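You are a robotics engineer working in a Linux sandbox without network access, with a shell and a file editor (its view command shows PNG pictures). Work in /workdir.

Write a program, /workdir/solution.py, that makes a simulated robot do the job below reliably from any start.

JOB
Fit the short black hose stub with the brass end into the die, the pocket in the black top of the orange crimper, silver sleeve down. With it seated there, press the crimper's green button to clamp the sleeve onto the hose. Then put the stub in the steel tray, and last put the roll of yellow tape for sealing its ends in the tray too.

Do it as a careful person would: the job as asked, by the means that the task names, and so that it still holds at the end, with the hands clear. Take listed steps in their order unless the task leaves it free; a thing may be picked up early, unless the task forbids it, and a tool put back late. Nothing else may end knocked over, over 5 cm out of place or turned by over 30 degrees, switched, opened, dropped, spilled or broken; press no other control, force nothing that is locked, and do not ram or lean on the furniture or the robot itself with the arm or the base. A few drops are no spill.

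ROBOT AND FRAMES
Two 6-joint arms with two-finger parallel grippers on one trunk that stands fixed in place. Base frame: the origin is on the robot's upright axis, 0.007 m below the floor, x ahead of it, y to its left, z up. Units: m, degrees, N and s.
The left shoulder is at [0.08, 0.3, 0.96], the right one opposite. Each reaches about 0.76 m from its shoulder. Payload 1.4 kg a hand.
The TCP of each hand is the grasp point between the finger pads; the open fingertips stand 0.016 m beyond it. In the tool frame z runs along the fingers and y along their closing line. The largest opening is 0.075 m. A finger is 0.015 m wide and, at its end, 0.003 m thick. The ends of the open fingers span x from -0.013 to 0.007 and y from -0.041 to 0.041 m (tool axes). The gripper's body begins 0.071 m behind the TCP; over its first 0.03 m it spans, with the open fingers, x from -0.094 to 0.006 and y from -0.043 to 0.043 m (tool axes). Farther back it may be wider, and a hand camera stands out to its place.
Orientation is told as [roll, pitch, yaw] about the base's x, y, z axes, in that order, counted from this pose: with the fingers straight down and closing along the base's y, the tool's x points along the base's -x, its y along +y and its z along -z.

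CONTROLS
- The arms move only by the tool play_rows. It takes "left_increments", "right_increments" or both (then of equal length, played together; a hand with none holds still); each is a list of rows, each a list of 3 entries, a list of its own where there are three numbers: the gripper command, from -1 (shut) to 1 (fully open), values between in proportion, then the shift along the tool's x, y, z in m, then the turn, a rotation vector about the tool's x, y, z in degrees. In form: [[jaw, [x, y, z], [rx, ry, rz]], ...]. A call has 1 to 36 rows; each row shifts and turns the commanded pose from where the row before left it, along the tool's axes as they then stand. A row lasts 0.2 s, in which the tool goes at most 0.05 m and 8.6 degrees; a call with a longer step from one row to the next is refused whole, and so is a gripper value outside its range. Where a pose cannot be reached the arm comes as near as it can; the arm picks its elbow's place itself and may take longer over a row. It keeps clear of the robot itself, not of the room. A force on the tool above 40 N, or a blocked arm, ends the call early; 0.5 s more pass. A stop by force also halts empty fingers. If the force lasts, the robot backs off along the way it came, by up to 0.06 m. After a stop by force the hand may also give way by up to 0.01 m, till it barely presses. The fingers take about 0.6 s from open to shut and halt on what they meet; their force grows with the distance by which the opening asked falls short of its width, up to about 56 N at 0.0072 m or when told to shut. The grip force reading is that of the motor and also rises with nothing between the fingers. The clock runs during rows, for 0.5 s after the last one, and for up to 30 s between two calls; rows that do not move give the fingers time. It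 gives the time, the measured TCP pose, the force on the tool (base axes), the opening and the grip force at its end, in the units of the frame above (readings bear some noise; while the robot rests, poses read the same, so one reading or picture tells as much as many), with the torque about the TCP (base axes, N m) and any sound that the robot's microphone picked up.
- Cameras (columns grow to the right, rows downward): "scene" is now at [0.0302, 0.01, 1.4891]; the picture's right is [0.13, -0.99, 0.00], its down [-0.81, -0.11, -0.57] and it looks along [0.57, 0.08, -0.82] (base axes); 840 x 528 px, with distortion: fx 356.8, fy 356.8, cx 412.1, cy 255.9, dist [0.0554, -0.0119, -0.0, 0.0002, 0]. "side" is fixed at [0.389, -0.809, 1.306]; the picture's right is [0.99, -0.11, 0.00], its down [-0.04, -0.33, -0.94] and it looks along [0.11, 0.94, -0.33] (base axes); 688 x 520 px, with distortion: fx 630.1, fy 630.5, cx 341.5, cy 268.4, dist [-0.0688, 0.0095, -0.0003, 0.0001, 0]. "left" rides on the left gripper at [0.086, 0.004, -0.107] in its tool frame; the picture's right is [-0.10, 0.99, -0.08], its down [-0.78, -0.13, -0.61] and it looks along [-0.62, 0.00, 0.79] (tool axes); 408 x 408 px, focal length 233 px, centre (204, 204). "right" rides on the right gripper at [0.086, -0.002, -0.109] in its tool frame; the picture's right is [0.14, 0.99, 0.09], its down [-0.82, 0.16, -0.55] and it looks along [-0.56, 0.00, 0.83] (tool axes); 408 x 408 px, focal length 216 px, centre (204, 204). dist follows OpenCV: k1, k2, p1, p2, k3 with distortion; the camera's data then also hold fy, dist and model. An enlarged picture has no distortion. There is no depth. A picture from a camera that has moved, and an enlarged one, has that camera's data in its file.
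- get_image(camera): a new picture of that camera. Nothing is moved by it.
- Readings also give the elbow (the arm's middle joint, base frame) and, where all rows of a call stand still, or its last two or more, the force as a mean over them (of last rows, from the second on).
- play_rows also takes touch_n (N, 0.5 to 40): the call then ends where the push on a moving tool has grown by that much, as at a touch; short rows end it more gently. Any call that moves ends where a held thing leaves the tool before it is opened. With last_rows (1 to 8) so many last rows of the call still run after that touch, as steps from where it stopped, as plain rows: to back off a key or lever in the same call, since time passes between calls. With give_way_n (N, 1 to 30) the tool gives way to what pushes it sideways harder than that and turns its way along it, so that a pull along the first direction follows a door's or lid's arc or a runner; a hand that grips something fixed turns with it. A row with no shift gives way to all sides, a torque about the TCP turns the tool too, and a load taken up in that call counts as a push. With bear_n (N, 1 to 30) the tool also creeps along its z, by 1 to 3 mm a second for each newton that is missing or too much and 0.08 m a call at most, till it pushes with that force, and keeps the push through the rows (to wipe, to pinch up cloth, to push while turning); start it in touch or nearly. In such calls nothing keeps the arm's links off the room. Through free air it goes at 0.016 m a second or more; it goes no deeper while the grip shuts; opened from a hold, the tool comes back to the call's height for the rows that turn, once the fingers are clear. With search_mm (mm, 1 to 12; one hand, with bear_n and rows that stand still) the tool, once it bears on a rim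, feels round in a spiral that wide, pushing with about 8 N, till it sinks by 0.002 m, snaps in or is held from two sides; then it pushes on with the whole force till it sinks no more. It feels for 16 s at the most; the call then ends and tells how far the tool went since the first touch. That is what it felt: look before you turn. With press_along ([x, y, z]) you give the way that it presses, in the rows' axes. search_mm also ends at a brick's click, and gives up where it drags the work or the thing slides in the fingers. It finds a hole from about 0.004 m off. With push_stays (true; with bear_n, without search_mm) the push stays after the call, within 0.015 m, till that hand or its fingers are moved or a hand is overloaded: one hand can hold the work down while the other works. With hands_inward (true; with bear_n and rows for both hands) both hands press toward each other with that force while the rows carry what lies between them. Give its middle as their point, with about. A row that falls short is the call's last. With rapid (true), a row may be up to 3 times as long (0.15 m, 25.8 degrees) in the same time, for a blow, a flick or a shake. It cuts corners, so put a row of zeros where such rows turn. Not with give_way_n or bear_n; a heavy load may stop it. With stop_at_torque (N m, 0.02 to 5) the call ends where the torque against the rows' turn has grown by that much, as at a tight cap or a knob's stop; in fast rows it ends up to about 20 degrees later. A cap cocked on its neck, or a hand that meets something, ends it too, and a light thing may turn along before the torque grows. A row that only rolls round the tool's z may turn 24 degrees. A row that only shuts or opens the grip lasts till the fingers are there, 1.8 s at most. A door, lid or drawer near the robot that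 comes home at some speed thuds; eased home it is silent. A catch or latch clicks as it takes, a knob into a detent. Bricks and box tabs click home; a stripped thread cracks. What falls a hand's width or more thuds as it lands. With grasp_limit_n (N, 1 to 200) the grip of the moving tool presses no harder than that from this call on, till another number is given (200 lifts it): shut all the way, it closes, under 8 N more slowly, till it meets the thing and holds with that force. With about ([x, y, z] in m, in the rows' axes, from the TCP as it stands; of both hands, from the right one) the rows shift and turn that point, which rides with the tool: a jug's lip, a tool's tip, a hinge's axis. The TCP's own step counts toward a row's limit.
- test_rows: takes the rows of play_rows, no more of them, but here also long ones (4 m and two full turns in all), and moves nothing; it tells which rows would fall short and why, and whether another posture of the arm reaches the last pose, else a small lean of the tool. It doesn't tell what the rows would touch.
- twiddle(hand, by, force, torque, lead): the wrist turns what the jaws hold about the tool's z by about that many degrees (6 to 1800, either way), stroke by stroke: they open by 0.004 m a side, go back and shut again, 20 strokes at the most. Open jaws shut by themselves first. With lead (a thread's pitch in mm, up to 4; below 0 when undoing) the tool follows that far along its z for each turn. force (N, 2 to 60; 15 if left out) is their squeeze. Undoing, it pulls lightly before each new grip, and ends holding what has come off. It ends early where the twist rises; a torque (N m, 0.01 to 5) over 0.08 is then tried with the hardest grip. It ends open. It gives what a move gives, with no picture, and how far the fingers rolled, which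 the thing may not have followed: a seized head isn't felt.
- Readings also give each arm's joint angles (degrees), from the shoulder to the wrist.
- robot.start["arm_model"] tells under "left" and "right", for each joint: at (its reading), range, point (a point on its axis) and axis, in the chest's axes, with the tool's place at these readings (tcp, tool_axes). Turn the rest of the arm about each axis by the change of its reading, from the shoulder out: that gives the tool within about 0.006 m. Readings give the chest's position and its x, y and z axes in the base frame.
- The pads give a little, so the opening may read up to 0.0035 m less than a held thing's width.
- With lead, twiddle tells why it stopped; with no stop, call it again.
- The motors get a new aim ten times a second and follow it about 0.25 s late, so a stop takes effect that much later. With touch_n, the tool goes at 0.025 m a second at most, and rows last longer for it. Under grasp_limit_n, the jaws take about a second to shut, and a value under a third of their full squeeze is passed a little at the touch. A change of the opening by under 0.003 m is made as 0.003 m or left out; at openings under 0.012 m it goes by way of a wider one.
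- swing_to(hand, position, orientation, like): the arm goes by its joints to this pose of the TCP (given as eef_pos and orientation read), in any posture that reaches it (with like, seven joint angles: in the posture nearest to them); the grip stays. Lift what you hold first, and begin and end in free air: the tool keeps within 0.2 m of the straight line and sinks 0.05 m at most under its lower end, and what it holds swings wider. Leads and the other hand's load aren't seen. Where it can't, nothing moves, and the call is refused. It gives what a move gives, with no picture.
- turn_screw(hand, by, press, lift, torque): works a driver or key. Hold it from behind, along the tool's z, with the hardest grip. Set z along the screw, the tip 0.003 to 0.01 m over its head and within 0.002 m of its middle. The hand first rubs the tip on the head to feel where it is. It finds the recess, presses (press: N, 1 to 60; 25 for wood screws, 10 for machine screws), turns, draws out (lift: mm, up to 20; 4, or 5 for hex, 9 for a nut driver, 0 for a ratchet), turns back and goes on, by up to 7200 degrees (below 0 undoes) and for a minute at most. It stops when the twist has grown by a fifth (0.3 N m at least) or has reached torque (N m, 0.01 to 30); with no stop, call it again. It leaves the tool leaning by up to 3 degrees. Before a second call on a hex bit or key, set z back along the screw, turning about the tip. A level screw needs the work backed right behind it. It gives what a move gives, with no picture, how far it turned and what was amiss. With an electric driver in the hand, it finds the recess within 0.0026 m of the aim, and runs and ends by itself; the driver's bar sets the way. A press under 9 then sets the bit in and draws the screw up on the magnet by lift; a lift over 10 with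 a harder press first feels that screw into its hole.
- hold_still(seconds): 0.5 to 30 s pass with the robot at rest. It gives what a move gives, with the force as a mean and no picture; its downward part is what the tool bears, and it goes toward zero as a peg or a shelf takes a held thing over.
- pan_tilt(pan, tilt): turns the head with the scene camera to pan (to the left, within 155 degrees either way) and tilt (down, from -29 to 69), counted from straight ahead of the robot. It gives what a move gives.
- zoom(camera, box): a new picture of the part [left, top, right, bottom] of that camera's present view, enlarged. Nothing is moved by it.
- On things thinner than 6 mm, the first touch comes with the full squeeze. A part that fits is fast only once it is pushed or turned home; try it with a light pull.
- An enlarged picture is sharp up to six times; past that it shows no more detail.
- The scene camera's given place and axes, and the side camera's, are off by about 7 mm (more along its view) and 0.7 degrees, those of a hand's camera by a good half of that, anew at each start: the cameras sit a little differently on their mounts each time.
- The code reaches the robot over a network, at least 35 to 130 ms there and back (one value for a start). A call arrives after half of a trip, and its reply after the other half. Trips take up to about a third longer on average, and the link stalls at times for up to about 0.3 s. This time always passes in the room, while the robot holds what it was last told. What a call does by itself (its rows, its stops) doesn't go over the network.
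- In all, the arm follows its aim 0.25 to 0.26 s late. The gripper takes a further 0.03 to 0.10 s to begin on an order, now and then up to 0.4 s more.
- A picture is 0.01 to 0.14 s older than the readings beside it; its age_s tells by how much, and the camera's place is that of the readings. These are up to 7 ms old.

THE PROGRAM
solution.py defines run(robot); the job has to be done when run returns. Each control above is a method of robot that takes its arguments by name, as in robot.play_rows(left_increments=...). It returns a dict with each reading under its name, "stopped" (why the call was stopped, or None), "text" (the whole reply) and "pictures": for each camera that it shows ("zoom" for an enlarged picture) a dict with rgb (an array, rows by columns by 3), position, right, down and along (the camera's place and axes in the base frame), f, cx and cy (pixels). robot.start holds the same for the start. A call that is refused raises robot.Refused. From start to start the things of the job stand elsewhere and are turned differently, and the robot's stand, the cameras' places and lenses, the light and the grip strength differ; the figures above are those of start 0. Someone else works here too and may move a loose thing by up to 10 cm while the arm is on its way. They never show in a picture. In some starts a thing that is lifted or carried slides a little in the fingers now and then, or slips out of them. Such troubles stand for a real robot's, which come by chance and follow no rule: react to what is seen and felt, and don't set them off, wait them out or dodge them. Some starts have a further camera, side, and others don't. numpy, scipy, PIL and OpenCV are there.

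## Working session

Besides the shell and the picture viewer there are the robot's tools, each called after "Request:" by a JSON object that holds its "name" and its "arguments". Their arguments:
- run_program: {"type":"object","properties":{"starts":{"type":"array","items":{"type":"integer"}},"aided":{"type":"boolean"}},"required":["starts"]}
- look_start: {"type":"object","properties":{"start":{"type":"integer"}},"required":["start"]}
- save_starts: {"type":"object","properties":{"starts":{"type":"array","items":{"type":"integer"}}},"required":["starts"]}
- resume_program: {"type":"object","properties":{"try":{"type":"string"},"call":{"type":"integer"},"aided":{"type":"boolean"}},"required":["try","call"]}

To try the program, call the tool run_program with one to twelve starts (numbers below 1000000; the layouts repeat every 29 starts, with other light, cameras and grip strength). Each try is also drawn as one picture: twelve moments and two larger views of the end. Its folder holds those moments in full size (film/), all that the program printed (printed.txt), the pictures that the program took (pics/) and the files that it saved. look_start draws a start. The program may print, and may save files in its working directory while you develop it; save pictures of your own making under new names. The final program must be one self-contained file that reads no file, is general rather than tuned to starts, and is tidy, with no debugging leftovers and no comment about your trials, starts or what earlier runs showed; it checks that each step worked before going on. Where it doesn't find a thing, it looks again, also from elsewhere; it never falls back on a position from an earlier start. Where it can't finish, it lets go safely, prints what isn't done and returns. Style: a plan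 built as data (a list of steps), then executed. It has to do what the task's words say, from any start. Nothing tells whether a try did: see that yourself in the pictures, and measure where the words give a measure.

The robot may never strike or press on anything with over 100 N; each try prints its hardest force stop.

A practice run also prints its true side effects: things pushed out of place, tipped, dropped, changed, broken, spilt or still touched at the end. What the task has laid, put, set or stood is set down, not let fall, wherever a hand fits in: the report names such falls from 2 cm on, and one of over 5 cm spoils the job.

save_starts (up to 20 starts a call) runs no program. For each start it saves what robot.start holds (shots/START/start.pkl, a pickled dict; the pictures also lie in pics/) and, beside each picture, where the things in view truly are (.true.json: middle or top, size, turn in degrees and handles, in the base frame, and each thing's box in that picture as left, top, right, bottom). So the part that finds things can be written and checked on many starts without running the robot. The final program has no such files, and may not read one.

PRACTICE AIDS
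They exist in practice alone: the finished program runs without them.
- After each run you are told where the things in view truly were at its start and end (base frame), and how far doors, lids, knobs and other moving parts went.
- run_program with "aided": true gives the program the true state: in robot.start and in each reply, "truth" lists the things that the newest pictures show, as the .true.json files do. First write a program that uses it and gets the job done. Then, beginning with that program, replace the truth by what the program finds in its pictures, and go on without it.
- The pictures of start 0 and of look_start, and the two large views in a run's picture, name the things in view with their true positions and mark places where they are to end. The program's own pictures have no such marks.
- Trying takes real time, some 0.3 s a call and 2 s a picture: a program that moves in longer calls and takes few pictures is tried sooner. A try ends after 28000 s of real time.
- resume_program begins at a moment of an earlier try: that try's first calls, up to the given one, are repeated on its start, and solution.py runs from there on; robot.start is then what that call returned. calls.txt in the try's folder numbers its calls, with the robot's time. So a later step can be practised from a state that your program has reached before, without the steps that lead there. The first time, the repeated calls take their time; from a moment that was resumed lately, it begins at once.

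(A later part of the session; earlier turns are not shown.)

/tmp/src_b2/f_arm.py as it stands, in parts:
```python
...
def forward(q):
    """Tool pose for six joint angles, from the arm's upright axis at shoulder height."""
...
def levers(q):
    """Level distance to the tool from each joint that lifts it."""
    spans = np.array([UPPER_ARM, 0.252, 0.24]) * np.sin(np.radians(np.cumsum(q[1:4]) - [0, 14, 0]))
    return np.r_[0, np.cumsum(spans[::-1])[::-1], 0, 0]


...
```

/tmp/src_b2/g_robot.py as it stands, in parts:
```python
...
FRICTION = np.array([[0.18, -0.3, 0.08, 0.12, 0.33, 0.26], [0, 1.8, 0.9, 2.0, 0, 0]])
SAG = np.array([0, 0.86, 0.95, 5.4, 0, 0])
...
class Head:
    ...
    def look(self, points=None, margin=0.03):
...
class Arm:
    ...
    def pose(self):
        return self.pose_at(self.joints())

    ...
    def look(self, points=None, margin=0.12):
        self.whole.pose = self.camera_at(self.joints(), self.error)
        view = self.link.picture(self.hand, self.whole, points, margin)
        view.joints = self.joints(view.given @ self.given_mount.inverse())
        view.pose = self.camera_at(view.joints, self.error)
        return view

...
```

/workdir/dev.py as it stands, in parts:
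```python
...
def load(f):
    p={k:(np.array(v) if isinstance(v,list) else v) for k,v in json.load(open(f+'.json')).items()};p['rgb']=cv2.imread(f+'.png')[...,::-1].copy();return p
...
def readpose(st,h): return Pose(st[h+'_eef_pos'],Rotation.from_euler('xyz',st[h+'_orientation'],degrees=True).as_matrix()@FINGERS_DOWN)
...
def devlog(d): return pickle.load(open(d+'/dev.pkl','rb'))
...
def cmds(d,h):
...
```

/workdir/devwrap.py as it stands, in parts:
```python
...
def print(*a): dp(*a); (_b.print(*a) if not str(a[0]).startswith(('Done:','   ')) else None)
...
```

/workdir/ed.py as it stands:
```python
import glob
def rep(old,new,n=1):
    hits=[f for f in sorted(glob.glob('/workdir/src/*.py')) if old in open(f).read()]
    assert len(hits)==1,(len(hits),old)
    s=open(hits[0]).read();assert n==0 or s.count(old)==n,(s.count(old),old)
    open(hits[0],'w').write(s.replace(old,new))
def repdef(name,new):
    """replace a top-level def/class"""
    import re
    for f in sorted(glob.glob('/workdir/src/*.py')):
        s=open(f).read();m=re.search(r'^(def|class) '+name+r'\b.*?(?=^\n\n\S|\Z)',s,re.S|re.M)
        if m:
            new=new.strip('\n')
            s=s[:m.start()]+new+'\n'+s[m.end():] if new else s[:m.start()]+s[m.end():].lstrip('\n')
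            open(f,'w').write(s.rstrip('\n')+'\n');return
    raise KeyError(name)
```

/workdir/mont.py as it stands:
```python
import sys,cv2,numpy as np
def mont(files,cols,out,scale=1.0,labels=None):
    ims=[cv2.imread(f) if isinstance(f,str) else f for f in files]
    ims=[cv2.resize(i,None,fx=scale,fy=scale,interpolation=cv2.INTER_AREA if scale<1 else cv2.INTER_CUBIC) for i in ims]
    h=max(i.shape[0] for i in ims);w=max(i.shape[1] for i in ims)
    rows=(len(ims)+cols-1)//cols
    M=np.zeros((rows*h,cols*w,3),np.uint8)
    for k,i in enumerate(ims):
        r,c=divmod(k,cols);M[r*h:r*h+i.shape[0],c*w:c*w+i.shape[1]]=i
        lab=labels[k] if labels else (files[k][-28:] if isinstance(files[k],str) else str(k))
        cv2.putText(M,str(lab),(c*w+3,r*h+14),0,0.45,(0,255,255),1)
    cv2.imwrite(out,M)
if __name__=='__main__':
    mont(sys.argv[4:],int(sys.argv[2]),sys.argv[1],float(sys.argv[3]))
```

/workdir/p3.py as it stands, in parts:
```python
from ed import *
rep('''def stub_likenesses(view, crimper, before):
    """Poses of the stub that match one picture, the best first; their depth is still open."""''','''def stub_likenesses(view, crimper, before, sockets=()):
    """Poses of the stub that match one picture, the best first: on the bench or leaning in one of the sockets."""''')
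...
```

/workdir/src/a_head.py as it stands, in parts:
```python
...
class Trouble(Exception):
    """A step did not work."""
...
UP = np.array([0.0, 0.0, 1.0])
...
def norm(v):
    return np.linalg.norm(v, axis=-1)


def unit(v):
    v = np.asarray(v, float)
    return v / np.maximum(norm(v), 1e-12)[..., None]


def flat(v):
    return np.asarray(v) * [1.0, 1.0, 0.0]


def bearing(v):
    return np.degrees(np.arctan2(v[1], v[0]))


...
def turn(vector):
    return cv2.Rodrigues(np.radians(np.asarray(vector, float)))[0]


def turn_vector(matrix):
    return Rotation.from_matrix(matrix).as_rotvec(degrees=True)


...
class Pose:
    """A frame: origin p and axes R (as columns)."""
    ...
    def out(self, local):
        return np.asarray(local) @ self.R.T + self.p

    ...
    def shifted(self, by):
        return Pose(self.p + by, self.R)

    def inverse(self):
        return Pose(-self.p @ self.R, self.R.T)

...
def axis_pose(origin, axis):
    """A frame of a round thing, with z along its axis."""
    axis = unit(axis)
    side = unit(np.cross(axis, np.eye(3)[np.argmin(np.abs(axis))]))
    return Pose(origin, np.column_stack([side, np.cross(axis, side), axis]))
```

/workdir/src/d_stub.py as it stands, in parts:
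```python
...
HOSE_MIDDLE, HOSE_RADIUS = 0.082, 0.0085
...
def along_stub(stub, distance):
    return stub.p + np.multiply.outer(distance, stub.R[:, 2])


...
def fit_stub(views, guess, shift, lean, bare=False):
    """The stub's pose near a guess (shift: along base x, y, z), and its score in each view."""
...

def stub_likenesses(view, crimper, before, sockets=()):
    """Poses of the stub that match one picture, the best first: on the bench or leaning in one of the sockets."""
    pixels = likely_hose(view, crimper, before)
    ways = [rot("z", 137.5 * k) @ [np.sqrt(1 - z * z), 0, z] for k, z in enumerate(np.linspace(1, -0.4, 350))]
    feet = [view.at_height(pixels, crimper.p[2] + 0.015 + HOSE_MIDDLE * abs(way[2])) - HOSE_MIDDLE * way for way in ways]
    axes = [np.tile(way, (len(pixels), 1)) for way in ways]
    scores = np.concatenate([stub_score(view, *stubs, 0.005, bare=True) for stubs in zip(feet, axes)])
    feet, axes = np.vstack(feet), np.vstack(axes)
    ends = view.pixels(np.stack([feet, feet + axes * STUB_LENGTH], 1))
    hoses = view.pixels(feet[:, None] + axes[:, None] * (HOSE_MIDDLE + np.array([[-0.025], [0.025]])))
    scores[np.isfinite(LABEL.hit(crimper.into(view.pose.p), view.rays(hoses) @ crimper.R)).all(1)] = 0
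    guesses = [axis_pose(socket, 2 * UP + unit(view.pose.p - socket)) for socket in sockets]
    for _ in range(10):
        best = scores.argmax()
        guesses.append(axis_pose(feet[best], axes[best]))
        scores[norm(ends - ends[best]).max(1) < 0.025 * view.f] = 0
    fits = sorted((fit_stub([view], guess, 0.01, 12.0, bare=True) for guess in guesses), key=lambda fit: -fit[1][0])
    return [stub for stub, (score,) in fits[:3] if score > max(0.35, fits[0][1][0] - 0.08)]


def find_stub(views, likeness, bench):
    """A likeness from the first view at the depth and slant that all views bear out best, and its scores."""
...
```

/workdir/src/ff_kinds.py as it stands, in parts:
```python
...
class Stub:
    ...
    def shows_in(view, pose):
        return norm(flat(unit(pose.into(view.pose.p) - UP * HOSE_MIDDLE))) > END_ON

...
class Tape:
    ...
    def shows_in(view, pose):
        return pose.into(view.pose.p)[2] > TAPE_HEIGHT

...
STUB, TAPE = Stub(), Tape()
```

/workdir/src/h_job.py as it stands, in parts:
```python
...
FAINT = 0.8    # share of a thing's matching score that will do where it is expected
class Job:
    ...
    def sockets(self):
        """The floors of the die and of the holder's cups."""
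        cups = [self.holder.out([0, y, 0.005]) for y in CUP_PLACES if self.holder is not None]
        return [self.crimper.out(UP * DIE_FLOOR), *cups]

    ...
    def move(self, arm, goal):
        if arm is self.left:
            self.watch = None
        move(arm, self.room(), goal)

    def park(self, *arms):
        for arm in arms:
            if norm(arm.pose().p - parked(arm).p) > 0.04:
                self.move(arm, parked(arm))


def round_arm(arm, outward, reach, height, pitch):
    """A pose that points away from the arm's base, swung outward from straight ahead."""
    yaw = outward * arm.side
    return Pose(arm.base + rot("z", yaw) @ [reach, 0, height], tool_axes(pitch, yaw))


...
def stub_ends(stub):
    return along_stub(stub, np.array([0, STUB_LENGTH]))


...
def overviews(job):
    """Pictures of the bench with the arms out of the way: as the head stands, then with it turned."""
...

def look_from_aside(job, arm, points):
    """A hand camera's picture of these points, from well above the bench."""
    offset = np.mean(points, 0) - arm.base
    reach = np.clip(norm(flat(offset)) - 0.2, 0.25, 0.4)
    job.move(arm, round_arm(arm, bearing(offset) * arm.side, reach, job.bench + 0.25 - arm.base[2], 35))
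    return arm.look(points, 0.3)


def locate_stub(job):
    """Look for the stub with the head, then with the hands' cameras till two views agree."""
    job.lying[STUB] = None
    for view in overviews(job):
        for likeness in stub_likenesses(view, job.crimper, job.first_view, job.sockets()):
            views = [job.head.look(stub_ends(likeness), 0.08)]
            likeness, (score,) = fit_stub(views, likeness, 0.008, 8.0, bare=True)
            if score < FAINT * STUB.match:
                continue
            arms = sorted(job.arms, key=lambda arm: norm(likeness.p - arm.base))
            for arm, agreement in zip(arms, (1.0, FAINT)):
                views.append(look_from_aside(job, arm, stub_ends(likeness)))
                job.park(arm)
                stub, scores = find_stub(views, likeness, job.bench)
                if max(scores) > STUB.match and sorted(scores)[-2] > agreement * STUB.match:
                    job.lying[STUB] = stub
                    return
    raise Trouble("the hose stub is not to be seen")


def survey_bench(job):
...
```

Request:
{"name": "run_program", "arguments": {"starts": [65,68,69,70,71,72,74,76], "aided": true}}

```text
start 65: the program ran to its end; ended at 381 s after 261 calls; force stops 0; side effects: none; picture: runs/025_start65/film.png
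truly, at the start (base frame, m): hydraulic hose stub middle [0.437, -0.139, 0.967], turned -103.0 degrees; crimper die top [0.668, -0.226, 0.946], turned -97.0 degrees; crimp button middle [0.557, -0.313, 0.922], slid to -0.0 (shut 0.0, open 0.004); parts tray middle [0.457, 0.066, 0.904], turned 67.0 degrees; electrical tape roll middle [0.512, 0.28, 0.896], turned 134.0 degrees; crimper jaw middle [0.664, -0.26, 0.965], slid to 0.0 (shut 0.0, open 0.018); rusty brake rotor middle [0.458, -0.63, 0.904], turned 43.0 degrees; wheel spacer middle [0.726, 0.204, 0.894], turned 122.0 degrees
truly, at the end (base frame, m): hydraulic hose stub middle [0.442, 0.037, 0.902], turned -159.0 degrees; crimper die top [0.668, -0.226, 0.946], turned -97.0 degrees; crimp button middle [0.557, -0.313, 0.922], slid to -0.0 (shut 0.0, open 0.004); parts tray middle [0.457, 0.066, 0.904], turned 67.0 degrees; electrical tape roll middle [0.484, 0.106, 0.9], turned 115.0 degrees; rusty brake rotor middle [0.458, -0.63, 0.904], turned 43.0 degrees; drill chuck middle [0.693, 0.476, 1.178], turned to 0.0 degrees (shut 0.0, open 360.0); drill press switch middle [0.631, 0.484, 1.356], turned to 0.0 degrees (shut 0.0, open 90.0)
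truly, parts that move: crimp button slides from 0 (shut) to 4 (open) mm: -0 at the start, -0 to 4 on the way, -0 at the end; crimper jaw slides from 0 (shut) to 18 (open) mm: 0 at the start, 0 to 14.2 on the way, 0.7 at the end; drill chuck turns from 0 (shut) to 360 (open) degrees: 0 at the start, 0 to 0 on the way, 0 at the end; drill press switch turns from 0 (shut) to 90 (open) degrees: 0 at the start, 0 to 0 on the way, 0 at the end; drill quill slides from 0 (shut) to 85 (open) mm: -0 at the start, -0 to -0 on the way, -0 at the end; drill feed lever turns from 0 (shut) to 85 (open) degrees: -0 at the start, -0 to -0 on the way, -0 at the end
Could not pick up the stub: the stub slipped out of the fingers.
Could not pick up the stub: the stub slipped out of the fingers.
Could not take the clamped stub: the stub slipped out of the fingers.
Could not take the clamped stub: the stub slipped out of the fingers.
calls 261 time 380.3

start 68: the program ran to its end; ended at 362 s after 240 calls; force stops 0; side effects: none; picture: runs/025_start68/film.png
truly, at the start (base frame, m): hydraulic hose stub middle [0.549, -0.117, 0.969], turned -84.0 degrees; crimper die top [0.781, -0.19, 0.948], turned -95.0 degrees; crimp button middle [0.672, -0.28, 0.924], slid to -0.0 (shut 0.0, open 0.004); parts tray middle [0.56, 0.088, 0.905], turned -82.0 degrees; electrical tape roll middle [0.672, 0.335, 0.897], turned 131.0 degrees; crimper jaw middle [0.777, -0.225, 0.967], slid to 0.0 (shut 0.0, open 0.018); rusty brake rotor middle [0.629, -0.659, 0.906], turned 33.0 degrees
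truly, at the end (base frame, m): hydraulic hose stub middle [0.619, 0.112, 0.903], turned -173.0 degrees; crimper die top [0.781, -0.19, 0.948], turned -95.0 degrees; crimp button middle [0.672, -0.28, 0.924], slid to -0.0 (shut 0.0, open 0.004); parts tray middle [0.56, 0.088, 0.905], turned -82.0 degrees; electrical tape roll middle [0.549, 0.127, 0.901], turned 96.0 degrees
truly, parts that move: crimp button slides from 0 (shut) to 4 (open) mm: -0 at the start, -0 to 4 on the way, -0 at the end; crimper jaw slides from 0 (shut) to 18 (open) mm: 0 at the start, 0 to 14.1 on the way, 0.7 at the end; drill chuck turns from 0 (shut) to 360 (open) degrees: 0 at the start, 0 to 0 on the way, 0 at the end; drill quill slides from 0 (shut) to 85 (open) mm: -0 at the start, -0 to -0 on the way, -0 at the end; drill press switch turns from 0 (shut) to 90 (open) degrees: 0 at the start, 0 to 0 on the way, 0 at the end; drill feed lever turns from 0 (shut) to 85 (open) degrees: -0 at the start, -0 to -0 on the way, -0 at the end
Could not take the clamped stub: the stub slipped out of the fingers.
Could not take the clamped stub: the stub slipped out of the fingers.
Could not take the clamped stub: the stub slipped out of the fingers.
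calls 240 time 360.6

start 69: the program ran to its end; ended at 407 s after 244 calls; force stops 0; side effects: none; picture: runs/025_start69/film.png
truly, at the start (base frame, m): hydraulic hose stub middle [0.424, -0.011, 0.962], turned -74.0 degrees; crimper die top [0.663, -0.047, 0.941], turned -86.0 degrees; crimp button middle [0.571, -0.154, 0.917], slid to -0.0 (shut 0.0, open 0.004); parts tray middle [0.459, 0.246, 0.899], turned -3.0 degrees; electrical tape roll middle [0.363, 0.478, 0.891], turned -151.0 degrees; rusty brake rotor middle [0.575, -0.481, 0.899], turned 138.0 degrees; wheel spacer middle [0.604, 0.421, 0.889], turned 64.0 degrees; drill chuck middle [0.556, 0.647, 1.173], turned to 0.0 degrees (shut 0.0, open 360.0); crimper jaw middle [0.666, -0.082, 0.96], slid to 0.0 (shut 0.0, open 0.018); drill press switch middle [0.494, 0.643, 1.351], turned to 0.0 degrees (shut 0.0, open 90.0)
truly, at the end (base frame, m): hydraulic hose stub middle [0.421, 0.248, 0.897], turned -51.0 degrees; crimp button middle [0.571, -0.154, 0.917], slid to -0.0 (shut 0.0, open 0.004); parts tray middle [0.455, 0.249, 0.899], turned -3.0 degrees; electrical tape roll middle [0.501, 0.235, 0.895], turned 165.0 degrees; drill chuck middle [0.556, 0.647, 1.173], turned to 0.0 degrees (shut 0.0, open 360.0); drill press switch middle [0.494, 0.643, 1.351], turned to 0.0 degrees (shut 0.0, open 90.0); drill quill middle [0.556, 0.647, 1.296], slid to -0.0 (shut 0.0, open 0.085); rusty brake rotor middle [0.575, -0.481, 0.899], turned 138.0 degrees; wheel spacer middle [0.604, 0.421, 0.889], turned 64.0 degrees
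truly, parts that move: crimp button slides from 0 (shut) to 4 (open) mm: -0 at the start, -0 to 3 on the way, -0 at the end; drill chuck turns from 0 (shut) to 360 (open) degrees: 0 at the start, 0 to 0 on the way, 0 at the end; crimper jaw slides from 0 (shut) to 18 (open) mm: 0 at the start, 0 to 14.2 on the way, 0.7 at the end; drill press switch turns from 0 (shut) to 90 (open) degrees: 0 at the start, 0 to 0 on the way, 0 at the end; drill quill slides from 0 (shut) to 85 (open) mm: -0 at the start, -0 to -0 on the way, -0 at the end; drill feed lever turns from 0 (shut) to 85 (open) degrees: -0 at the start, -0 to -0 on the way, -0 at the end
Could not take the clamped stub: the stub slipped out of the fingers.
Could not take the clamped stub: the stub slipped out of the fingers.
Could not take the clamped stub: the stub slipped out of the fingers.
calls 244 time 406.3

start 70: the program ran to its end; ended at 424 s after 244 calls; force stops 0; side effects: none; picture: runs/025_start70/film.png
truly, at the start (base frame, m): hydraulic hose stub middle [0.466, -0.06, 0.969], turned -95.0 degrees; crimp button middle [0.588, -0.229, 0.924], slid to -0.0 (shut 0.0, open 0.004); parts tray middle [0.526, 0.207, 0.906], turned 165.0 degrees; electrical tape roll middle [0.581, 0.385, 0.898], turned -24.0 degrees; rusty brake rotor middle [0.514, -0.635, 0.906], turned 130.0 degrees; crimper jaw middle [0.693, -0.173, 0.967], slid to 0.0 (shut 0.0, open 0.018); wheel spacer middle [0.74, 0.31, 0.896], turned 36.0 degrees
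truly, at the end (base frame, m): hydraulic hose stub middle [0.524, 0.246, 0.904], turned -124.0 degrees; crimp button middle [0.588, -0.229, 0.924], slid to -0.0 (shut 0.0, open 0.004); parts tray middle [0.526, 0.207, 0.906], turned 165.0 degrees; electrical tape roll middle [0.461, 0.212, 0.902], turned -100.0 degrees; rusty brake rotor middle [0.514, -0.635, 0.906], turned 130.0 degrees
truly, parts that move: crimp button slides from 0 (shut) to 4 (open) mm: -0 at the start, -0 to 4 on the way, -0 at the end; crimper jaw slides from 0 (shut) to 18 (open) mm: 0 at the start, 0 to 14.2 on the way, 0.6 at the end; drill chuck turns from 0 (shut) to 360 (open) degrees: 0 at the start, 0 to 0 on the way, 0 at the end; drill quill slides from 0 (shut) to 85 (open) mm: -0 at the start, -0 to -0 on the way, -0 at the end
Could not pick up the stub: the stub slipped out of the fingers.
Could not pick up the stub: the stub slipped out of the fingers.
Could not take the clamped stub: the stub slipped out of the fingers.
Could not take the clamped stub: the stub slipped out of the fingers.
calls 244 time 422.5

start 71: the program ran to its end; ended at 825 s after 456 calls; force stops 0; side effects: hose stub was dropped, not set down; picture: runs/025_start71/film.png
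truly, at the start (base frame, m): hydraulic hose stub middle [0.493, -0.034, 0.954], turned -78.0 degrees; crimper die top [0.739, -0.067, 0.933], turned -84.0 degrees; crimp button middle [0.65, -0.177, 0.909], slid to -0.0 (shut 0.0, open 0.004); parts tray middle [0.508, 0.185, 0.891], turned 94.0 degrees; electrical tape roll middle [0.456, 0.39, 0.883], turned 11.0 degrees; rusty brake rotor middle [0.608, -0.546, 0.891], turned 54.0 degrees; wheel spacer middle [0.702, 0.388, 0.881], turned 109.0 degrees; crimper jaw middle [0.742, -0.101, 0.952], slid to 0.0 (shut 0.0, open 0.018)
truly, at the end (base frame, m): hydraulic hose stub middle [0.891, 0.053, 0.885], turned 23.0 degrees; crimp button middle [0.65, -0.177, 0.909], slid to -0.0 (shut 0.0, open 0.004); parts tray middle [0.508, 0.185, 0.891], turned 94.0 degrees; electrical tape roll middle [0.456, 0.39, 0.883], turned 11.0 degrees; drill chuck middle [0.605, 0.623, 1.165], turned to 0.0 degrees (shut 0.0, open 360.0); drill press switch middle [0.543, 0.616, 1.343], turned to 0.0 degrees (shut 0.0, open 90.0); drill quill middle [0.605, 0.623, 1.288], slid to -0.0 (shut 0.0, open 0.085); rusty brake rotor middle [0.608, -0.546, 0.891], turned 54.0 degrees
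truly, parts that move: crimp button slides from 0 (shut) to 4 (open) mm: -0 at the start, -0 to 2.4 on the way, -0 at the end; crimper jaw slides from 0 (shut) to 18 (open) mm: 0 at the start, 0 to 13.8 on the way, 0.8 at the end; drill chuck turns from 0 (shut) to 360 (open) degrees: 0 at the start, 0 to 0 on the way, 0 at the end; drill press switch turns from 0 (shut) to 90 (open) degrees: 0 at the start, 0 to 0 on the way, 0 at the end; drill quill slides from 0 (shut) to 85 (open) mm: -0 at the start, -0 to -0 on the way, -0 at the end; drill feed lever turns from 0 (shut) to 85 (open) degrees: -0 at the start, -0 to -0 on the way, -0 at the end
Could not pick up the stub: the stub slipped out of the fingers.
Could not take the clamped stub: the stub slipped out of the fingers.
Could not take the clamped stub: the stub slipped out of the fingers.
Could not take the clamped stub: the hose stub is not to be seen.
Could not take the clamped stub: the hose stub is not to be seen.
Could not take the clamped stub: the hose stub is not to be seen.
Could not take the clamped stub: the hose stub is not to be seen.
Not done: take the clamped stub; lay the stub in the tray; see that the stub is in the tray; pick up the tape; lay the tape in the tray; see that the tape is in the tray; clear the hands.
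calls 456 time 823.9

start 72: the program ran to its end; ended at 682 s after 351 calls; force stops 0; side effects: hydraulic hose stub was let fall 5 cm into its place; picture: runs/025_start72/film.png
truly, at the start (base frame, m): hydraulic hose stub middle [0.485, -0.098, 0.963], turned -97.0 degrees; crimp button middle [0.617, -0.262, 0.918], slid to -0.0 (shut 0.0, open 0.004); parts tray middle [0.522, 0.094, 0.899], turned 80.0 degrees; electrical tape roll middle [0.464, 0.308, 0.891], turned -130.0 degrees; wheel spacer middle [0.754, 0.355, 0.89], turned 138.0 degrees; crimper jaw middle [0.719, -0.201, 0.961], slid to 0.0 (shut 0.0, open 0.018); rusty brake rotor middle [0.517, -0.691, 0.9], turned 127.0 degrees
truly, at the end (base frame, m): hydraulic hose stub middle [0.451, -0.104, 0.965], turned -97.0 degrees; crimp button middle [0.617, -0.262, 0.918], slid to -0.0 (shut 0.0, open 0.004); parts tray middle [0.522, 0.094, 0.899], turned 80.0 degrees; electrical tape roll middle [0.464, 0.308, 0.891], turned -130.0 degrees; rusty brake rotor middle [0.517, -0.691, 0.9], turned 127.0 degrees; drill chuck middle [0.693, 0.535, 1.173], turned to 0.0 degrees (shut 0.0, open 360.0); drill press switch middle [0.63, 0.538, 1.352], turned to 0.0 degrees (shut 0.0, open 90.0)
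truly, parts that move: crimp button slides from 0 (shut) to 4 (open) mm: -0 at the start, -0 to -0 on the way, -0 at the end; crimper jaw slides from 0 (shut) to 18 (open) mm: 0 at the start, 0 to 0 on the way, 0 at the end; drill press switch turns from 0 (shut) to 90 (open) degrees: 0 at the start, 0 to 0 on the way, 0 at the end; drill chuck turns from 0 (shut) to 360 (open) degrees: 0 at the start, 0 to 0 on the way, 0 at the end; drill quill slides from 0 (shut) to 85 (open) mm: -0 at the start, -0 to -0 on the way, -0 at the end; drill feed lever turns from 0 (shut) to 85 (open) degrees: -0 at the start, -0 to -0 on the way, -0 at the end
Could not pick up the stub: the stub slipped out of the fingers.
Could not pick up the stub: the hose stub is not to be seen.
Could not pick up the stub: the hose stub is not to be seen.
Could not pick up the stub: the hose stub is not to be seen.
Could not pick up the stub: the hose stub is not to be seen.
Could not pick up the stub: the hose stub is not to be seen.
Not done: pick up the stub; seat the stub in the die; bring the hand to the button; see that the stub is seated; press the green button; see that the stub stayed seated; take the clamped stub; lay the stub in the tray; see that the stub is in the tray; pick up the tape; lay the tape in the tray; see that the tape is in the tray; clear the hands.
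calls 351 time 681.9

start 74: the program ran to its end; ended at 404 s after 232 calls; force stops 0; side effects: none; picture: runs/025_start74/film.png
truly, at the start (base frame, m): hydraulic hose stub middle [0.477, -0.027, 0.961], turned -93.0 degrees; crimp button middle [0.608, -0.189, 0.916], slid to -0.0 (shut 0.0, open 0.004); parts tray middle [0.526, 0.209, 0.898], turned 0.0 degrees; electrical tape roll middle [0.479, 0.359, 0.89], turned -139.0 degrees; rusty brake rotor middle [0.561, -0.509, 0.898], turned 53.0 degrees; wheel spacer middle [0.709, 0.336, 0.888], turned 115.0 degrees; crimper jaw middle [0.711, -0.128, 0.959], slid to 0.0 (shut 0.0, open 0.018)
truly, at the end (base frame, m): hydraulic hose stub middle [0.516, 0.232, 0.896], turned 64.0 degrees; crimp button middle [0.608, -0.189, 0.916], slid to -0.0 (shut 0.0, open 0.004); parts tray middle [0.526, 0.208, 0.898], turned 0.0 degrees; electrical tape roll middle [0.454, 0.188, 0.894], turned -161.0 degrees; rusty brake rotor middle [0.561, -0.509, 0.898], turned 53.0 degrees
truly, parts that move: crimp button slides from 0 (shut) to 4 (open) mm: -0 at the start, -0 to 4 on the way, -0 at the end; crimper jaw slides from 0 (shut) to 18 (open) mm: 0 at the start, 0 to 13.5 on the way, 0.6 at the end; drill press switch turns from 0 (shut) to 90 (open) degrees: 0 at the start, 0 to 0 on the way, 0 at the end; drill chuck turns from 0 (shut) to 360 (open) degrees: 0 at the start, 0 to 0 on the way, 0 at the end
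Could not take the clamped stub: the stub slipped out of the fingers.
Could not take the clamped stub: the stub slipped out of the fingers.
Could not take the clamped stub: the stub slipped out of the fingers.
calls 232 time 402.2

start 76: the program ran to its end; ended at 461 s after 266 calls; force stops 0; side effects: none; picture: runs/025_start76/film.png
truly, at the start (base frame, m): hydraulic hose stub middle [0.441, 0.012, 0.969], turned -84.0 degrees; crimp button middle [0.59, -0.136, 0.924], slid to -0.0 (shut 0.0, open 0.004); parts tray middle [0.422, 0.196, 0.905], turned 85.0 degrees; electrical tape roll middle [0.442, 0.396, 0.897], turned -19.0 degrees; rusty brake rotor middle [0.605, -0.526, 0.906], turned 58.0 degrees; wheel spacer middle [0.624, 0.434, 0.896], turned 113.0 degrees; drill chuck middle [0.578, 0.665, 1.18], turned to 0.0 degrees (shut 0.0, open 360.0)
truly, at the end (base frame, m): hydraulic hose stub middle [0.42, 0.178, 0.903], turned -152.0 degrees; crimp button middle [0.59, -0.136, 0.924], slid to -0.0 (shut 0.0, open 0.004); parts tray middle [0.422, 0.196, 0.905], turned 85.0 degrees; electrical tape roll middle [0.448, 0.249, 0.901], turned -55.0 degrees; drill chuck middle [0.578, 0.665, 1.18], turned to 0.0 degrees (shut 0.0, open 360.0); drill press switch middle [0.515, 0.661, 1.358], turned to 0.0 degrees (shut 0.0, open 90.0); rusty brake rotor middle [0.605, -0.526, 0.906], turned 58.0 degrees; drill quill middle [0.578, 0.665, 1.303], slid to -0.0 (shut 0.0, open 0.085); wheel spacer middle [0.624, 0.434, 0.896], turned 113.0 degrees
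truly, parts that move: crimp button slides from 0 (shut) to 4 (open) mm: -0 at the start, -0 to 4 on the way, -0 at the end; drill chuck turns from 0 (shut) to 360 (open) degrees: 0 at the start, 0 to 0 on the way, 0 at the end; drill press switch turns from 0 (shut) to 90 (open) degrees: 0 at the start, 0 to 0 on the way, 0 at the end; drill quill slides from 0 (shut) to 85 (open) mm: -0 at the start, -0 to -0 on the way, -0 at the end; crimper jaw slides from 0 (shut) to 18 (open) mm: 0 at the start, 0 to 13.5 on the way, 0.6 at the end
Could not pick up the stub: the stub slipped out of the fingers.
Could not take the clamped stub: the stub slipped out of the fingers.
Could not take the clamped stub: the stub slipped out of the fingers.
Could not pick up the tape: the roll is no longer where it was.
calls 266 time 459.1
```

```bash
cd /workdir && python3 s9.py 25 | sed 's/ [lr][0-9]*°c[0-9.]*,l[-0-9.]*//g; s/< the stub slipped out of the fingers.>//'
```

```text
65: (-244,59,6)-(-240,58,156) FOUND2 G17.2@45 
  A  (-244,59,6)-(-241,58,156) FOUND3 G18.0@68 
  A  (-243,54,6)-(-239,53,156) FOUND3 G16.9@91 L88/5/-19° let@118 h136 m2,0 G0.0@122 - G16.5@149 
  C  (3,5,59)-(4,5,209) FOUND1 - G16.5@174 
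  C  (-2,5,60)-(-0,6,210) FOUND2 - G16.7@198 L85/0/-9° L84/6/-12°(s11) let@216 h23 m1,-7 - G64.9@236 L84/1/-73° let@254 h14 m0,0
68: (-242,52,5)-(-238,52,155) FOUND3 G16.9@44 L94/-1/-15° let@75 h136 m4,-1 G0.0@79(lag4) - G16.8@105(lag8) 
  C  (0,6,60)-(2,6,210) FOUND2 - G16.7@130 
  C  (6,-1,64)-(-48,-27,201) FOUND2 - G19.9@154(lag5) 
  C  (9,-4,80)-(-80,-24,198) FOUND2 - G17.5@177 L82/-6/-28°(s9) L84/-6/-16°(s18) let@193 h27 m25,-12 - G60.5@213 L82/4/-50° let@233 h14 m0,-1
69: (-239,52,3)-(-235,52,153) FOUND3 G16.7@41 L91/0/-14°(s9) let@66 h135 m1,0 G0.0@70 G16.9@100 
  C  (-0,-4,61)-(1,-5,211) FOUND3 G16.7@127 
  C  (-0,-4,62)-(-1,-4,212) FOUND4 G16.7@155 
  C  (-0,-1,62)-(-0,-1,212) FOUND5 G16.7@184(lag5) L79/-1/-9° L77/4/-12°(s10) let@200 h21 m4,-5 - G65.4@220 L85/2/-70° let@237 h14 m0,0
70: (-240,56,2)-(-236,55,152) FOUND4 G18.0@42 
  A  (-241,56,3)-(-238,56,153) FOUND3 G17.1@65 
  A  (-243,54,3)-(-240,55,153) FOUND3 G16.5@89 L91/3/-20° let@112 h136 m2,-1 G0.0@116 G16.8@142 
  C  (-4,4,62)-(-6,4,212) FOUND4 G16.8@166(lag5) 
  C  (-12,10,69)-(40,-59,192) FOUND4 G16.5@192 L79/-0/-5° let@204 h24 m49,-8 - G65.3@225 L84/2/-61° let@237 h14 m0,0
71: (-244,59,3)-(-239,59,153) FOUND3 G16.6@41 
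  A  (-243,58,3)-(-238,58,153) FOUND3 G16.6@65 L93/1/-18° let@99 h136 m2,-1 G0.0@103 G16.5@130 
  C !132 None  (-6,1,64)-(44,23,203) FOUND1 G16.3@166(lag30) 
  C !168 None !169 None  < the hose stub is not to be seen.> < the hose stub is not to be seen.> < the hose stub is not to be seen.> < the hose stub is not to be seen.>
72: (-238,58,-0)-(-232,58,149) FOUND8 G17.8@43 
  A  < the hose stub is not to be seen.> < the hose stub is not to be seen.> < the hose stub is not to be seen.> < the hose stub is not to be seen.> < the hose stub is not to be seen.>
74: (-241,56,3)-(-236,55,152) FOUND4 G17.0@41 L91/2/-18° let@75 h136 m2,-1 G0.0@79 G16.6@104 
  C  (8,-5,58)-(-0,-5,208) FOUND3 G16.6@127 
  C  (7,-6,71)-(-63,-10,204) FOUND4 G16.8@155(lag5) 
  C  (-49,-8,111)-(-157,18,11) FOUND1 G16.8@178 L88/-1/6°R let@192 h23 m30,-7 - G60.7@212 L83/2/-74° let@225 h15 m0,-1
76: (-242,57,5)-(-238,56,155) FOUND1 G17.7@41 
  A  (-244,58,5)-(-241,57,155) FOUND1 G18.0@64 L92/-3/-18° let@93 h135 m3,0 G0.0@97 G16.5@125 
  C  (4,3,59)-(5,2,209) FOUND1 G17.3@152 
  C  (8,2,74)-(-66,4,205) FOUND1 G17.5@202 L88/-3/-25°(s10) let@218 h34 m4,-19 - < the roll is no longer where it was.> - G63.5@247 L83/1/-74° let@259 h14 m0,-1
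```

```bash
cd /workdir && cat > p4.py <<'E'
from ed import *
rep('''def stub_likenesses(view, crimper, before, sockets=()):
    """Poses of the stub that match one picture, the best first: on the bench or leaning in one of the sockets."""''','''def stub_likenesses(view, crimper, before):
    """Poses of the stub that match one picture, the best first; their depth is still open."""''')
rep('''    guesses = [axis_pose(socket, 2 * UP + unit(view.pose.p - socket)) for socket in sockets]
''','''    guesses = []
''')
repdef('look_from_aside','''
def views_of(job, stub):
    """Pictures of a stub's place: by the head, unless the stub points at it, then by each hand from well above."""
    if STUB.shows_in(job.head.whole, stub):
        yield job.head.look(stub_ends(stub), 0.08)
    for arm in sorted(job.arms, key=lambda arm: norm(stub.p - arm.base)):
        offset = along_stub(stub, HOSE_MIDDLE) - arm.base
        reach = np.clip(norm(flat(offset)) - 0.2, 0.25, 0.45)
        job.move(arm, round_arm(arm, bearing(offset) * arm.side, reach, job.bench + 0.25 - arm.base[2], 35))
        view = arm.look(stub_ends(stub), 0.3)
        job.park(arm)
        yield view
''')
repdef('locate_stub','''
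def locate_stub(job):
    """Try what looks like the stub, then the sockets in which it may lean toward the head, till two views agree."""
    job.lying[STUB] = None
    for overview in overviews(job):
        leaning = [axis_pose(socket, UP + 1.5 * unit(overview.pose.p - socket)) for socket in job.sockets()]
        for guess in stub_likenesses(overview, job.crimper, job.first_view) + leaning:
            looks = views_of(job, guess)
            views = [next(looks)]
            likeness, (score,) = fit_stub(views, guess, 0.01, 10.0, bare=True)
            if score < FAINT * STUB.match:
                continue
            for view, agreement in zip(looks, (1.0, FAINT)):
                views.append(view)
                stub, scores = find_stub(views, likeness, job.bench)
                if max(scores) > STUB.match and sorted(scores)[-2] > agreement * STUB.match:
                    job.lying[STUB] = stub
                    return
    raise Trouble("the hose stub is not to be seen")
''')
E
python3 p4.py; grep -h "!!" runs/025_start71/dev.txt | cut -c1-250; grep -A12 "FOUND1" runs/025_start71/dev.txt | cut -c1-150; grep offset runs/025_start71/dev.txt;  python3 - <<'E'
exec(open('dev.py').read())
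np.set_printoptions(precision=1,suppress=True)
d='runs/025_start71'
for n,Q,q,r in cmds(d,'right'):
    if 148<=n<=167: print(n,len(Q),'cmd',Q[-1][1:4],'ik',q[1:4],'z %.0f'%(r['right_eef_pos'][2]*1e3),'F',r['right_force'])
E
```

```text
   !! call 132 play_rows: None 
   !! call 168 play_rows: None 
   !! call 169 play_rows: None 
   FOUND1
   [142] choose_pose 4.5s left pitch 85 q [-29.4  71.3  29.2  -8.1  13.1 -15.6] reach 5 leeway [0.2 0.5 0.6] cost 10.1
   [142] choose_pose 1.6s left pitch 11 q [-18.4  35.   75.4  55.8   0.   29.3] reach 73 leeway [1.3 1.6 2.1] cost 0.0
   [142] choose_pose 3.4s right pitch 80 q [ 21.7  66.5  36.5   1.3 -11.5  -3.4] reach 10 leeway [0.4 0.7 0.9] cost 3.5
   [142] choose_pose 1.8s right pitch 38 q [ 44.8  56.9  50.2  39.4   7.1 -83.2] reach 26 leeway [0.9 0.9 1.1] cost 0.5
   [149] fit_stub 0.1s score [0.55] foot [-6.4  0.6 62.1] lean 21.4 (true 22) err [-0.4 -1.1 -2.1]
   [158] fit_stub 0.1s score [0.42] foot [-11.9  -2.1  62.8] lean 21.4 (true 22) err [-5.7 -4.  -1.4]
   [166] grip 0.0163 lag [ 2.   1.  29.8]
   STAGE C
   !! call 168 play_rows: None 
   ~~ call 168 heard: thud
   !! call 169 play_rows: None 
Could not take the clamped stub: the stub slipped out of the fingers.
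     offset [-8.9 -8.8 12.8] q2 29
148 2 cmd [ 49.5  71.1 -13.7] ik [46.7 67.3 -9.1] z 992 F [-1.5, -0.7, 1.7]
150 3 cmd [ 51.6  67.7 -14.4] ik [48.8 65.1 -9.9] z 990 F [-6.0, -3.0, -0.4]
151 2 cmd [ 52.4  69.3 -15. ] ik [ 49.5  65.5 -10.2] z 980 F [-1.1, -1.3, 1.4]
152 2 cmd [ 52.6  69.4 -15. ] ik [ 49.5  66.3 -10.6] z 974 F [0.8, -0.6, 2.2]
153 5 cmd [63.1 45.1 -3. ] ik [61.4 40.5  1.5] z 997 F [-9.8, -2.8, -2.0]
154 2 cmd [63.6 47.7 -5.6] ik [61.5 43.3 -1. ] z 982 F [-1.6, -0.3, 0.9]
155 2 cmd [64.  48.1 -5.9] ik [61.9 43.5 -1.1] z 976 F [-2.9, -0.9, 1.2]
156 2 cmd [64.1 48.1 -5.9] ik [62.  43.6 -1.2] z 974 F [-4.0, -1.7, 0.3]
157 2 cmd [64.1 48.1 -5.9] ik [62.2 43.3 -1. ] z 974 F [-2.9, -0.9, 1.2]
159 2 cmd [61.  48.8 -6.1] ik [61.4 43.8 -1.5] z 981 F [-1.6, -0.7, -2.4]
160 2 cmd [60.8 49.3 -6.2] ik [61.1 44.  -1.1] z 982 F [2.9, 1.5, -0.1]
161 2 cmd [60.7 49.3 -6.2] ik [61.1 43.9 -1.1] z 982 F [1.7, 1.5, -1.1]
162 2 cmd [60.7 49.3 -6.2] ik [61.1 43.9 -1.1] z 982 F [1.7, 1.6, -1.1]
163 2 cmd [60.7 49.3 -6.2] ik [61.1 43.8 -0.9] z 983 F [-1.0, -1.8, -2.4]
164 2 cmd [64.9 42.5 -2.2] ik [63.9 36.1  3.1] z 997 F [-8.0, -3.1, 0.0]
165 1 cmd [64.9 42.5 -2.2] ik [63.9 36.1  3.1] z 997 F [0.9, 0.4, 0.6]
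166 1 cmd [64.9 42.5 -2.2] ik [63.9 36.1  3.1] z 997 F [-0.8, 0.2, 1.3]
167 8 cmd [56.4 42.7 -4.3] ik [60.  32.6  5.2] z 1064 F [6.8, 2.0, -2.1]
```

```bash
cd /workdir && cat > t15.py <<'E'
exec(open('dev.py').read())
np.set_printoptions(precision=1,suppress=True)
print([e[3]['text'][-330:] for e in devlog('runs/025_start71')['log'] if e[0]==132])
for d in glob.glob('runs/02[1345]*'):
    L=devlog(d)
    for h in 'left','right':
        st=L['start'];base=flat(st['arm_model'][h]['point'][0])+st['chest position']
        R=list(cmds(d,h));S=[i for i,x in enumerate(R) if x[3]['stopped'] or 'out of reach' in x[3]['text']]
        for a,b in zip([-1]+S,S+[len(R)]) if S else []:
            P=[(forward(Q[-1]).shifted(base),Q,q,r) for n,Q,q,r in R[a+1:b] if len(Q)>4]
            if len(P)<3: continue
            C0=readpose(R[a][3],h) if a>=0 else readpose(st,h)
            def miss(x):
                T=Pose(C0.p+x[:3]/1e3,turn(x[3:])@C0.R)@C0.inverse();o=[]
                for C,Q,q,r in P:
                    lv=levers(q);hd=np.clip((Q[-1]-Q[-3])/.15,-1,1);w=1 if .01<r[h+'_gripper_width']<.02 else .2 if .055<r[h+'_gripper_width']<.07 else 0
                    o.append(inverse((T@C).shifted(-base))[0]-q-hd*np.maximum(FRICTION[0]+FRICTION[1]*lv,.18)+w*SAG*lv)
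                return np.ravel(o)
            f=least_squares(miss,np.zeros(6),loss='soft_l1',f_scale=.3)
            print(d[5:],h,R[a][0] if a>=0 else 0,(R[a][3]['stopped'] or 'oor')[-12:] if a>=0 else '',len(P),f.x,'rms %.2f'%f.fun.std(),'lastcmd-read',(forward(R[a][1][-1]).p+base-C0.p)*1e3 if a>=0 else '')
E
python3 t15.py; grep -l swing_to *.py | head
```

```text
[" reach, approached as far as the arm can: row 1 (row 1: the arm can't take that pose from this posture; short by 0.0 m and 4.0 degrees)\nright joints allow a turn about the tool's z of: [110.0, -120.0]\nchest position: [0.0002, 0.0, 0.9598]\nchest axes: [[1.0, 0.0, 0.0], [0.0, 1.0, 0.0], [0.0, 0.0, 1.0]]\nhead pan, tilt: [7.9, 48.0]"]
021_start14 right 0  10 [-0.9  0.3  0.1  0.  -0.1  0. ] rms 0.21 lastcmd-read 
021_start14 right 44 measured one 25 [-1.  -0.   0.7 -0.  -0.2  0.1] rms 0.29 lastcmd-read [-0.4  1.2 13.9]
025_start71 right 0  27 [-0.6  0.3 -0.3  0.   0.2  0.1] rms 0.23 lastcmd-read 
025_start71 right 132 oor 6 [ 0.   0.2 32.2  0.6 -0.8 -0.1] rms 0.28 lastcmd-read [ 0.  -0.7 35. ]
025_start71 right 169 oor 51 [  1.   -0.1 -12.7  -0.5   1.2   0.1] rms 0.28 lastcmd-read [ -0.1   0.4 -15.9]
021_start15 left 0  13 [-0.3  0.1 -0.5 -0.1  0.2  0.1] rms 0.23 lastcmd-read 
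021_start15 left 143 measured one 10 [-0.1  0.4 -1.6  0.1  0.2  0.1] rms 0.34 lastcmd-read [-0.1 -2.2  8. ]
024_start67 left 0  24 [-1.   0.1 -1.1  0.   0.2 -0. ] rms 0.24 lastcmd-read 
024_start67 left 214 measured one 14 [-0.   0.4  0.6 -0.  -0.   0.1] rms 0.27 lastcmd-read [ 0.3  1.3 25.5]
021_start10 right 0  10 [-1.2 -0.1 -0.   0.1 -0.  -0. ] rms 0.20 lastcmd-read 
021_start10 right 44 measured one 87 [-0.6 -0.5  0.7 -0.   0.2 -0.1] rms 0.35 lastcmd-read [-0.3 -3.  17. ]
024_start62 left 0  26 [-0.2 -0.8 -1.4 -0.1  0.2 -0. ] rms 0.32 lastcmd-read 
024_start62 left 203 measured one 9 [ 0.7  0.5 -0.2 -0.1  0.   0. ] rms 0.34 lastcmd-read [-1.9 -0.1  4.1]
021_start8 left 0  10 [ 0.   0.3 -0.1  0.   0.  -0. ] rms 0.21 lastcmd-read 
021_start8 left 133 measured one 10 [ 0.1  0.2 -0.  -0.   0.  -0. ] rms 0.27 lastcmd-read [-0.7 -0.9 22.1]
```

```bash
cd /workdir && python3 - <<'E'
import pickle,glob,re,collections
C=collections.Counter();ex={}
for f in glob.glob('runs/*/dev.pkl')+glob.glob('runs/*/log.pkl'):
    L=pickle.load(open(f,'rb'));L=L['log'] if isinstance(L,dict) and 'log' in L else L
    for e in L:
        for r in (e if isinstance(e,(tuple,list)) else [e]):
            if isinstance(r,dict) and 'text' in r:
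                for l in r['text'].split('\n'):
                    if 'reach' in l or 'commanded' in l or 'stop' in l:
                        k=re.sub(r'(N, )+','',re.sub(r'-?[\d.]+\d|\d','N',l))[:330];C[k]+=1;ex[k]=f[5:17]
for k,n in C.most_common(12): print(n,ex[k],k)
E
```

```text
16 011_start4/d stops so far: the hardest at N N
15 015_start16/ left hand out of reach, approached as far as the arm can: row N (row N: the arm would meet the other arm; short by N m and N degrees)
5 022_start31/ stopped in row N (right hand): the held thing left the tool; the commanded pose is now the measured one
5 021_start8/d stopped in row N (left hand): the held thing left the tool; the commanded pose is now the measured one
2 022_start42/ right hand out of reach, approached as far as the arm can: row N (row N: the arm can't take that pose from this posture; short by N m and N degrees)
2 025_start71/ right hand out of reach, approached as far as the arm can: row N (row N: the arm is stretched; short by N m and N degrees)
1 011_start4/d stopped in row N (right hand): the force on the tool passed its limit at N N (the readings are from after the stop); the commanded pose is now the measured one
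1 011_start4/d right hand out of reach, approached as far as the arm can: row N (row N: joint N at its end (N is at the shoulder); short by N m and N degrees)
```

```bash
cd /workdir && cat > t16.py <<'E'
exec(open('dev.py').read())
np.set_printoptions(precision=1,suppress=True)
for d,h in(('runs/025_start71','right'),('runs/022_start42','right'),('runs/015_start16','left'),('runs/011_start4','right')):
    L=devlog(d);st=L['start'];base=flat(st['arm_model'][h]['point'][0])+st['chest position']
    C=readpose(st,h);k=0;tot=0;print(d)
    for n,c,args,r in L['log']:
        rows=args.get(h+'_increments')
        if not rows: continue
        for _,s,t in rows: C=Pose(C.out(s),C.R@turn(t))
        P=readpose(r,h);t=[l for l in r['text'].split('\n') if 'out of reach' in l]
        if t:k=3
        if k>0 and tot<9: print(n,len(rows),(C.p-P.p)*1e3,turn_vector(C.R@P.R.T),inverse(C.shifted(-base))[0][1:4],inverse(P.shifted(-base))[0][1:4],t[0].split('can: ')[1][:12]+t[0][-30:] if t else '');k-=1;tot+=1
        if r['stopped']: C=P
E
python3 t16.py
```

```text
runs/025_start71
132 1 [ 0.  -0.7 35. ] [ 1.5 -4.5 -0.2] [ 51.1  51.  -11.5] [52.8 51.5 -8.8] row 1 (row 1hort by 0.0 m and 4.0 degrees)
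133 3 [  0.4   0.  -11. ] [ 0.9 -2.4  0. ] [51.3 45.8 -7.7] [54.  35.8  2.2] 
134 20 [ -3.1   1.5 -32.2] [ 0.8 -3.9  0.3] [-25.1 108.8  53.4] [-19.6  96.3  62.6] 
168 1 [ 1.3 -1.2 48.2] [  3.4 -10.2  -0.3] [54.6 42.4 -7. ] [60.2 32.7  7.8] row 1 (row 1hort by 0.0 m and 6.0 degrees)
169 3 [-2.4 -2.  32.1] [ 2.7 -8.2 -0.2] [54.2 39.  -4. ] [63.9 19.5 14.6] row 1 (row 1rt by 0.037 m and 1.0 degrees)
170 21 [ -2.3   3.6 -56.8] [ 3.3 -9.6 -0.4] [-28.8 122.   42.1] [-19.9 100.8  59.3] 
179 17 [ -4.    2.2 -23.1] [ 2.8 -9.  -0. ] [-1.9 87.5 55.4] [10.  65.2 74.8] 
runs/022_start42
193 1 [ 6.   2.1 19.9] [ 0.5 -4.4  0.1] [13.3 96.   6.8] [14.6 95.6 10.2] row 1 (row 1hort by 0.0 m and 3.0 degrees)
194 3 [-1.7  0.4  8.2] [ 0.5 -4.   0.1] [11.9 89.7 13.9] [14.6 85.2 19.6] 
195 15 [ -3.9  -0.8 -14. ] [-0.  -3.2 -0.3] [-21.  101.2  55.1] [-16.9  93.7  61.1] 
runs/015_start16
37 8 [ 67.6 -92.3  86.5] [ 5.5  1.7 -3. ] [41.1 30.2 49.7] [  2.9 108.2   6.2] row 3 (row 3rt by 0.024 m and 1.0 degrees)
38 18 [ 71.9 -94.  103.9] [ 5.5  1.1 -2.9] [20.7 57.2 46.6] [ -6.4 115.9  13.7] 
40 7 [  75.9 -102.    89.2] [ 5.6  2.9 -2.8] [46.2 19.5 79.2] [39.5 35.5 69. ] 
runs/011_start4
39 30 [  1.4 -15.3 253.9] [-171.7   -5.6    0.9] [-10.1 118.5 -33. ] [41.5 94.6 28.1] row 2 (row 2rt by 0.006 m and 6.0 degrees)
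43 36 [  2.8 166.9   9.2] [-167.2   -3.6    1.4] [70.2 19.5 16.3] [ 30.5  91.  -38.3] 
44 4 [  2.5 183.   -5.6] [-167.4   -3.8    1.8] [69.  19.5 26.7] [ 33.3  89.9 -45. ] 
```

```bash
cd /workdir && python3 - <<'E'
exec(open('dev.py').read())
np.set_printoptions(precision=1,suppress=True)
for d,a,b in(('runs/025_start71',127,133),('runs/022_start42',190,194)):
  for n,Q,q,r in cmds(d,'right'):
    if a<=n<=b: print(n,len(Q),'cmd',Q[-1][1:4],'ik',q[1:4],'z %.0f'%(r['right_eef_pos'][2]*1e3),'F',r['right_force'],r['right_gripper_width'],r['time_s'])
# every call: residual between command and reading beyond the model
for d in sorted(glob.glob('runs/02[0-5]*')):
  for h in 'left','right':
    o=[]
    for n,Q,q,r in cmds(d,h):
        w=1 if .01<r[h+'_gripper_width']<.024 else 0
        e=Q[-1]-q+w*SAG*levers(q);e=e[1]+e[2]+e[3]
        if abs(e)>3.3:o.append('%d:%.1f'%(n,e))
    if o: print(d[5:],h,o[:6])
E
```

```text
127 2 cmd [55.3 53.5 -9.9] ik [56.7 53.5 -9.5] z 989 F [-0.5, 0.0, -2.8] 0.036 183.9
128 2 cmd [59.4 49.8 -8.1] ik [58.  51.2 -9. ] z 991 F [-10.9, -3.7, -0.2] 0.036 184.9
129 1 cmd [59.4 49.8 -8.1] ik [58.  51.1 -9. ] z 991 F [-7.4, -2.5, -0.2] 0.0165 186.0
130 1 cmd [59.4 49.8 -8.1] ik [58.  51.1 -9. ] z 991 F [-7.0, -2.8, -0.2] 0.0165 186.8
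131 8 cmd [ 51.1  51.  -11.5] ik [52.6 51.5 -9.7] z 1057 F [3.8, 0.7, -1.3] 0.0165 189.0
132 1 cmd [ 51.1  51.  -11.5] ik [52.8 51.5 -8.8] z 1051 F [-0.1, 0.2, -0.6] 0.0394 190.8
133 3 cmd [53.4 45.4 -4.7] ik [54.  35.8  2.2] z 1124 F [-6.0, -2.7, -1.9] 0.0394 192.0
190 8 cmd [52.9 40.9 72.6] ik [54.1 41.8 72.9] z 946 F [-1.4, 0.4, -2.3] 0.0223 320.0
192 24 cmd [13.3 96.   6.8] ik [14.5 95.7  9. ] z 1033 F [5.1, 0.3, 0.1] 0.0223 325.7
193 1 cmd [13.3 96.   6.8] ik [14.6 95.6 10.2] z 1028 F [-2.2, -0.8, -0.8] 0.0405 327.1
194 3 cmd [13.6 88.8 17.4] ik [14.6 85.2 19.6] z 1078 F [-1.2, -1.0, -2.3] 0.0405 328.3
020_start2 right ['104:3.6', '105:3.6']
021_start14 right ['142:3.8', '143:3.8']
021_start3 right ['104:3.4', '105:3.4']
021_start8 right ['100:3.5', '101:3.5']
021_start9 right ['110:-3.4']
022_start31 right ['71:4.1', '72:5.0', '73:5.4', '76:3.9', '77:4.5', '78:5.0']
022_start33 left ['262:4.5', '263:4.3', '264:4.6', '265:4.6', '266:4.5', '267:4.5']
022_start39 left ['266:4.0', '267:4.9', '270:4.5', '271:5.1', '272:6.2', '273:6.7']
022_start39 right ['187:3.8', '192:4.8', '193:4.8', '194:-4.7', '221:-3.9']
022_start42 right ['193:-4.3']
023_start13 right ['104:3.3', '105:3.3']
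024_start61 right ['133:3.6', '134:3.6']
024_start62 right ['115:3.3', '116:3.3']
024_start67 right ['113:-3.4', '137:3.3', '138:3.3']
025_start68 right ['104:3.9', '105:3.9', '153:3.5', '154:3.5']
025_start70 left ['165:3.9', '166:3.9']
025_start71 right ['132:-4.8', '165:4.5', '166:4.5', '168:-6.0']
025_start74 left ['157:-4.0']
025_start76 left ['124:3.3']
```

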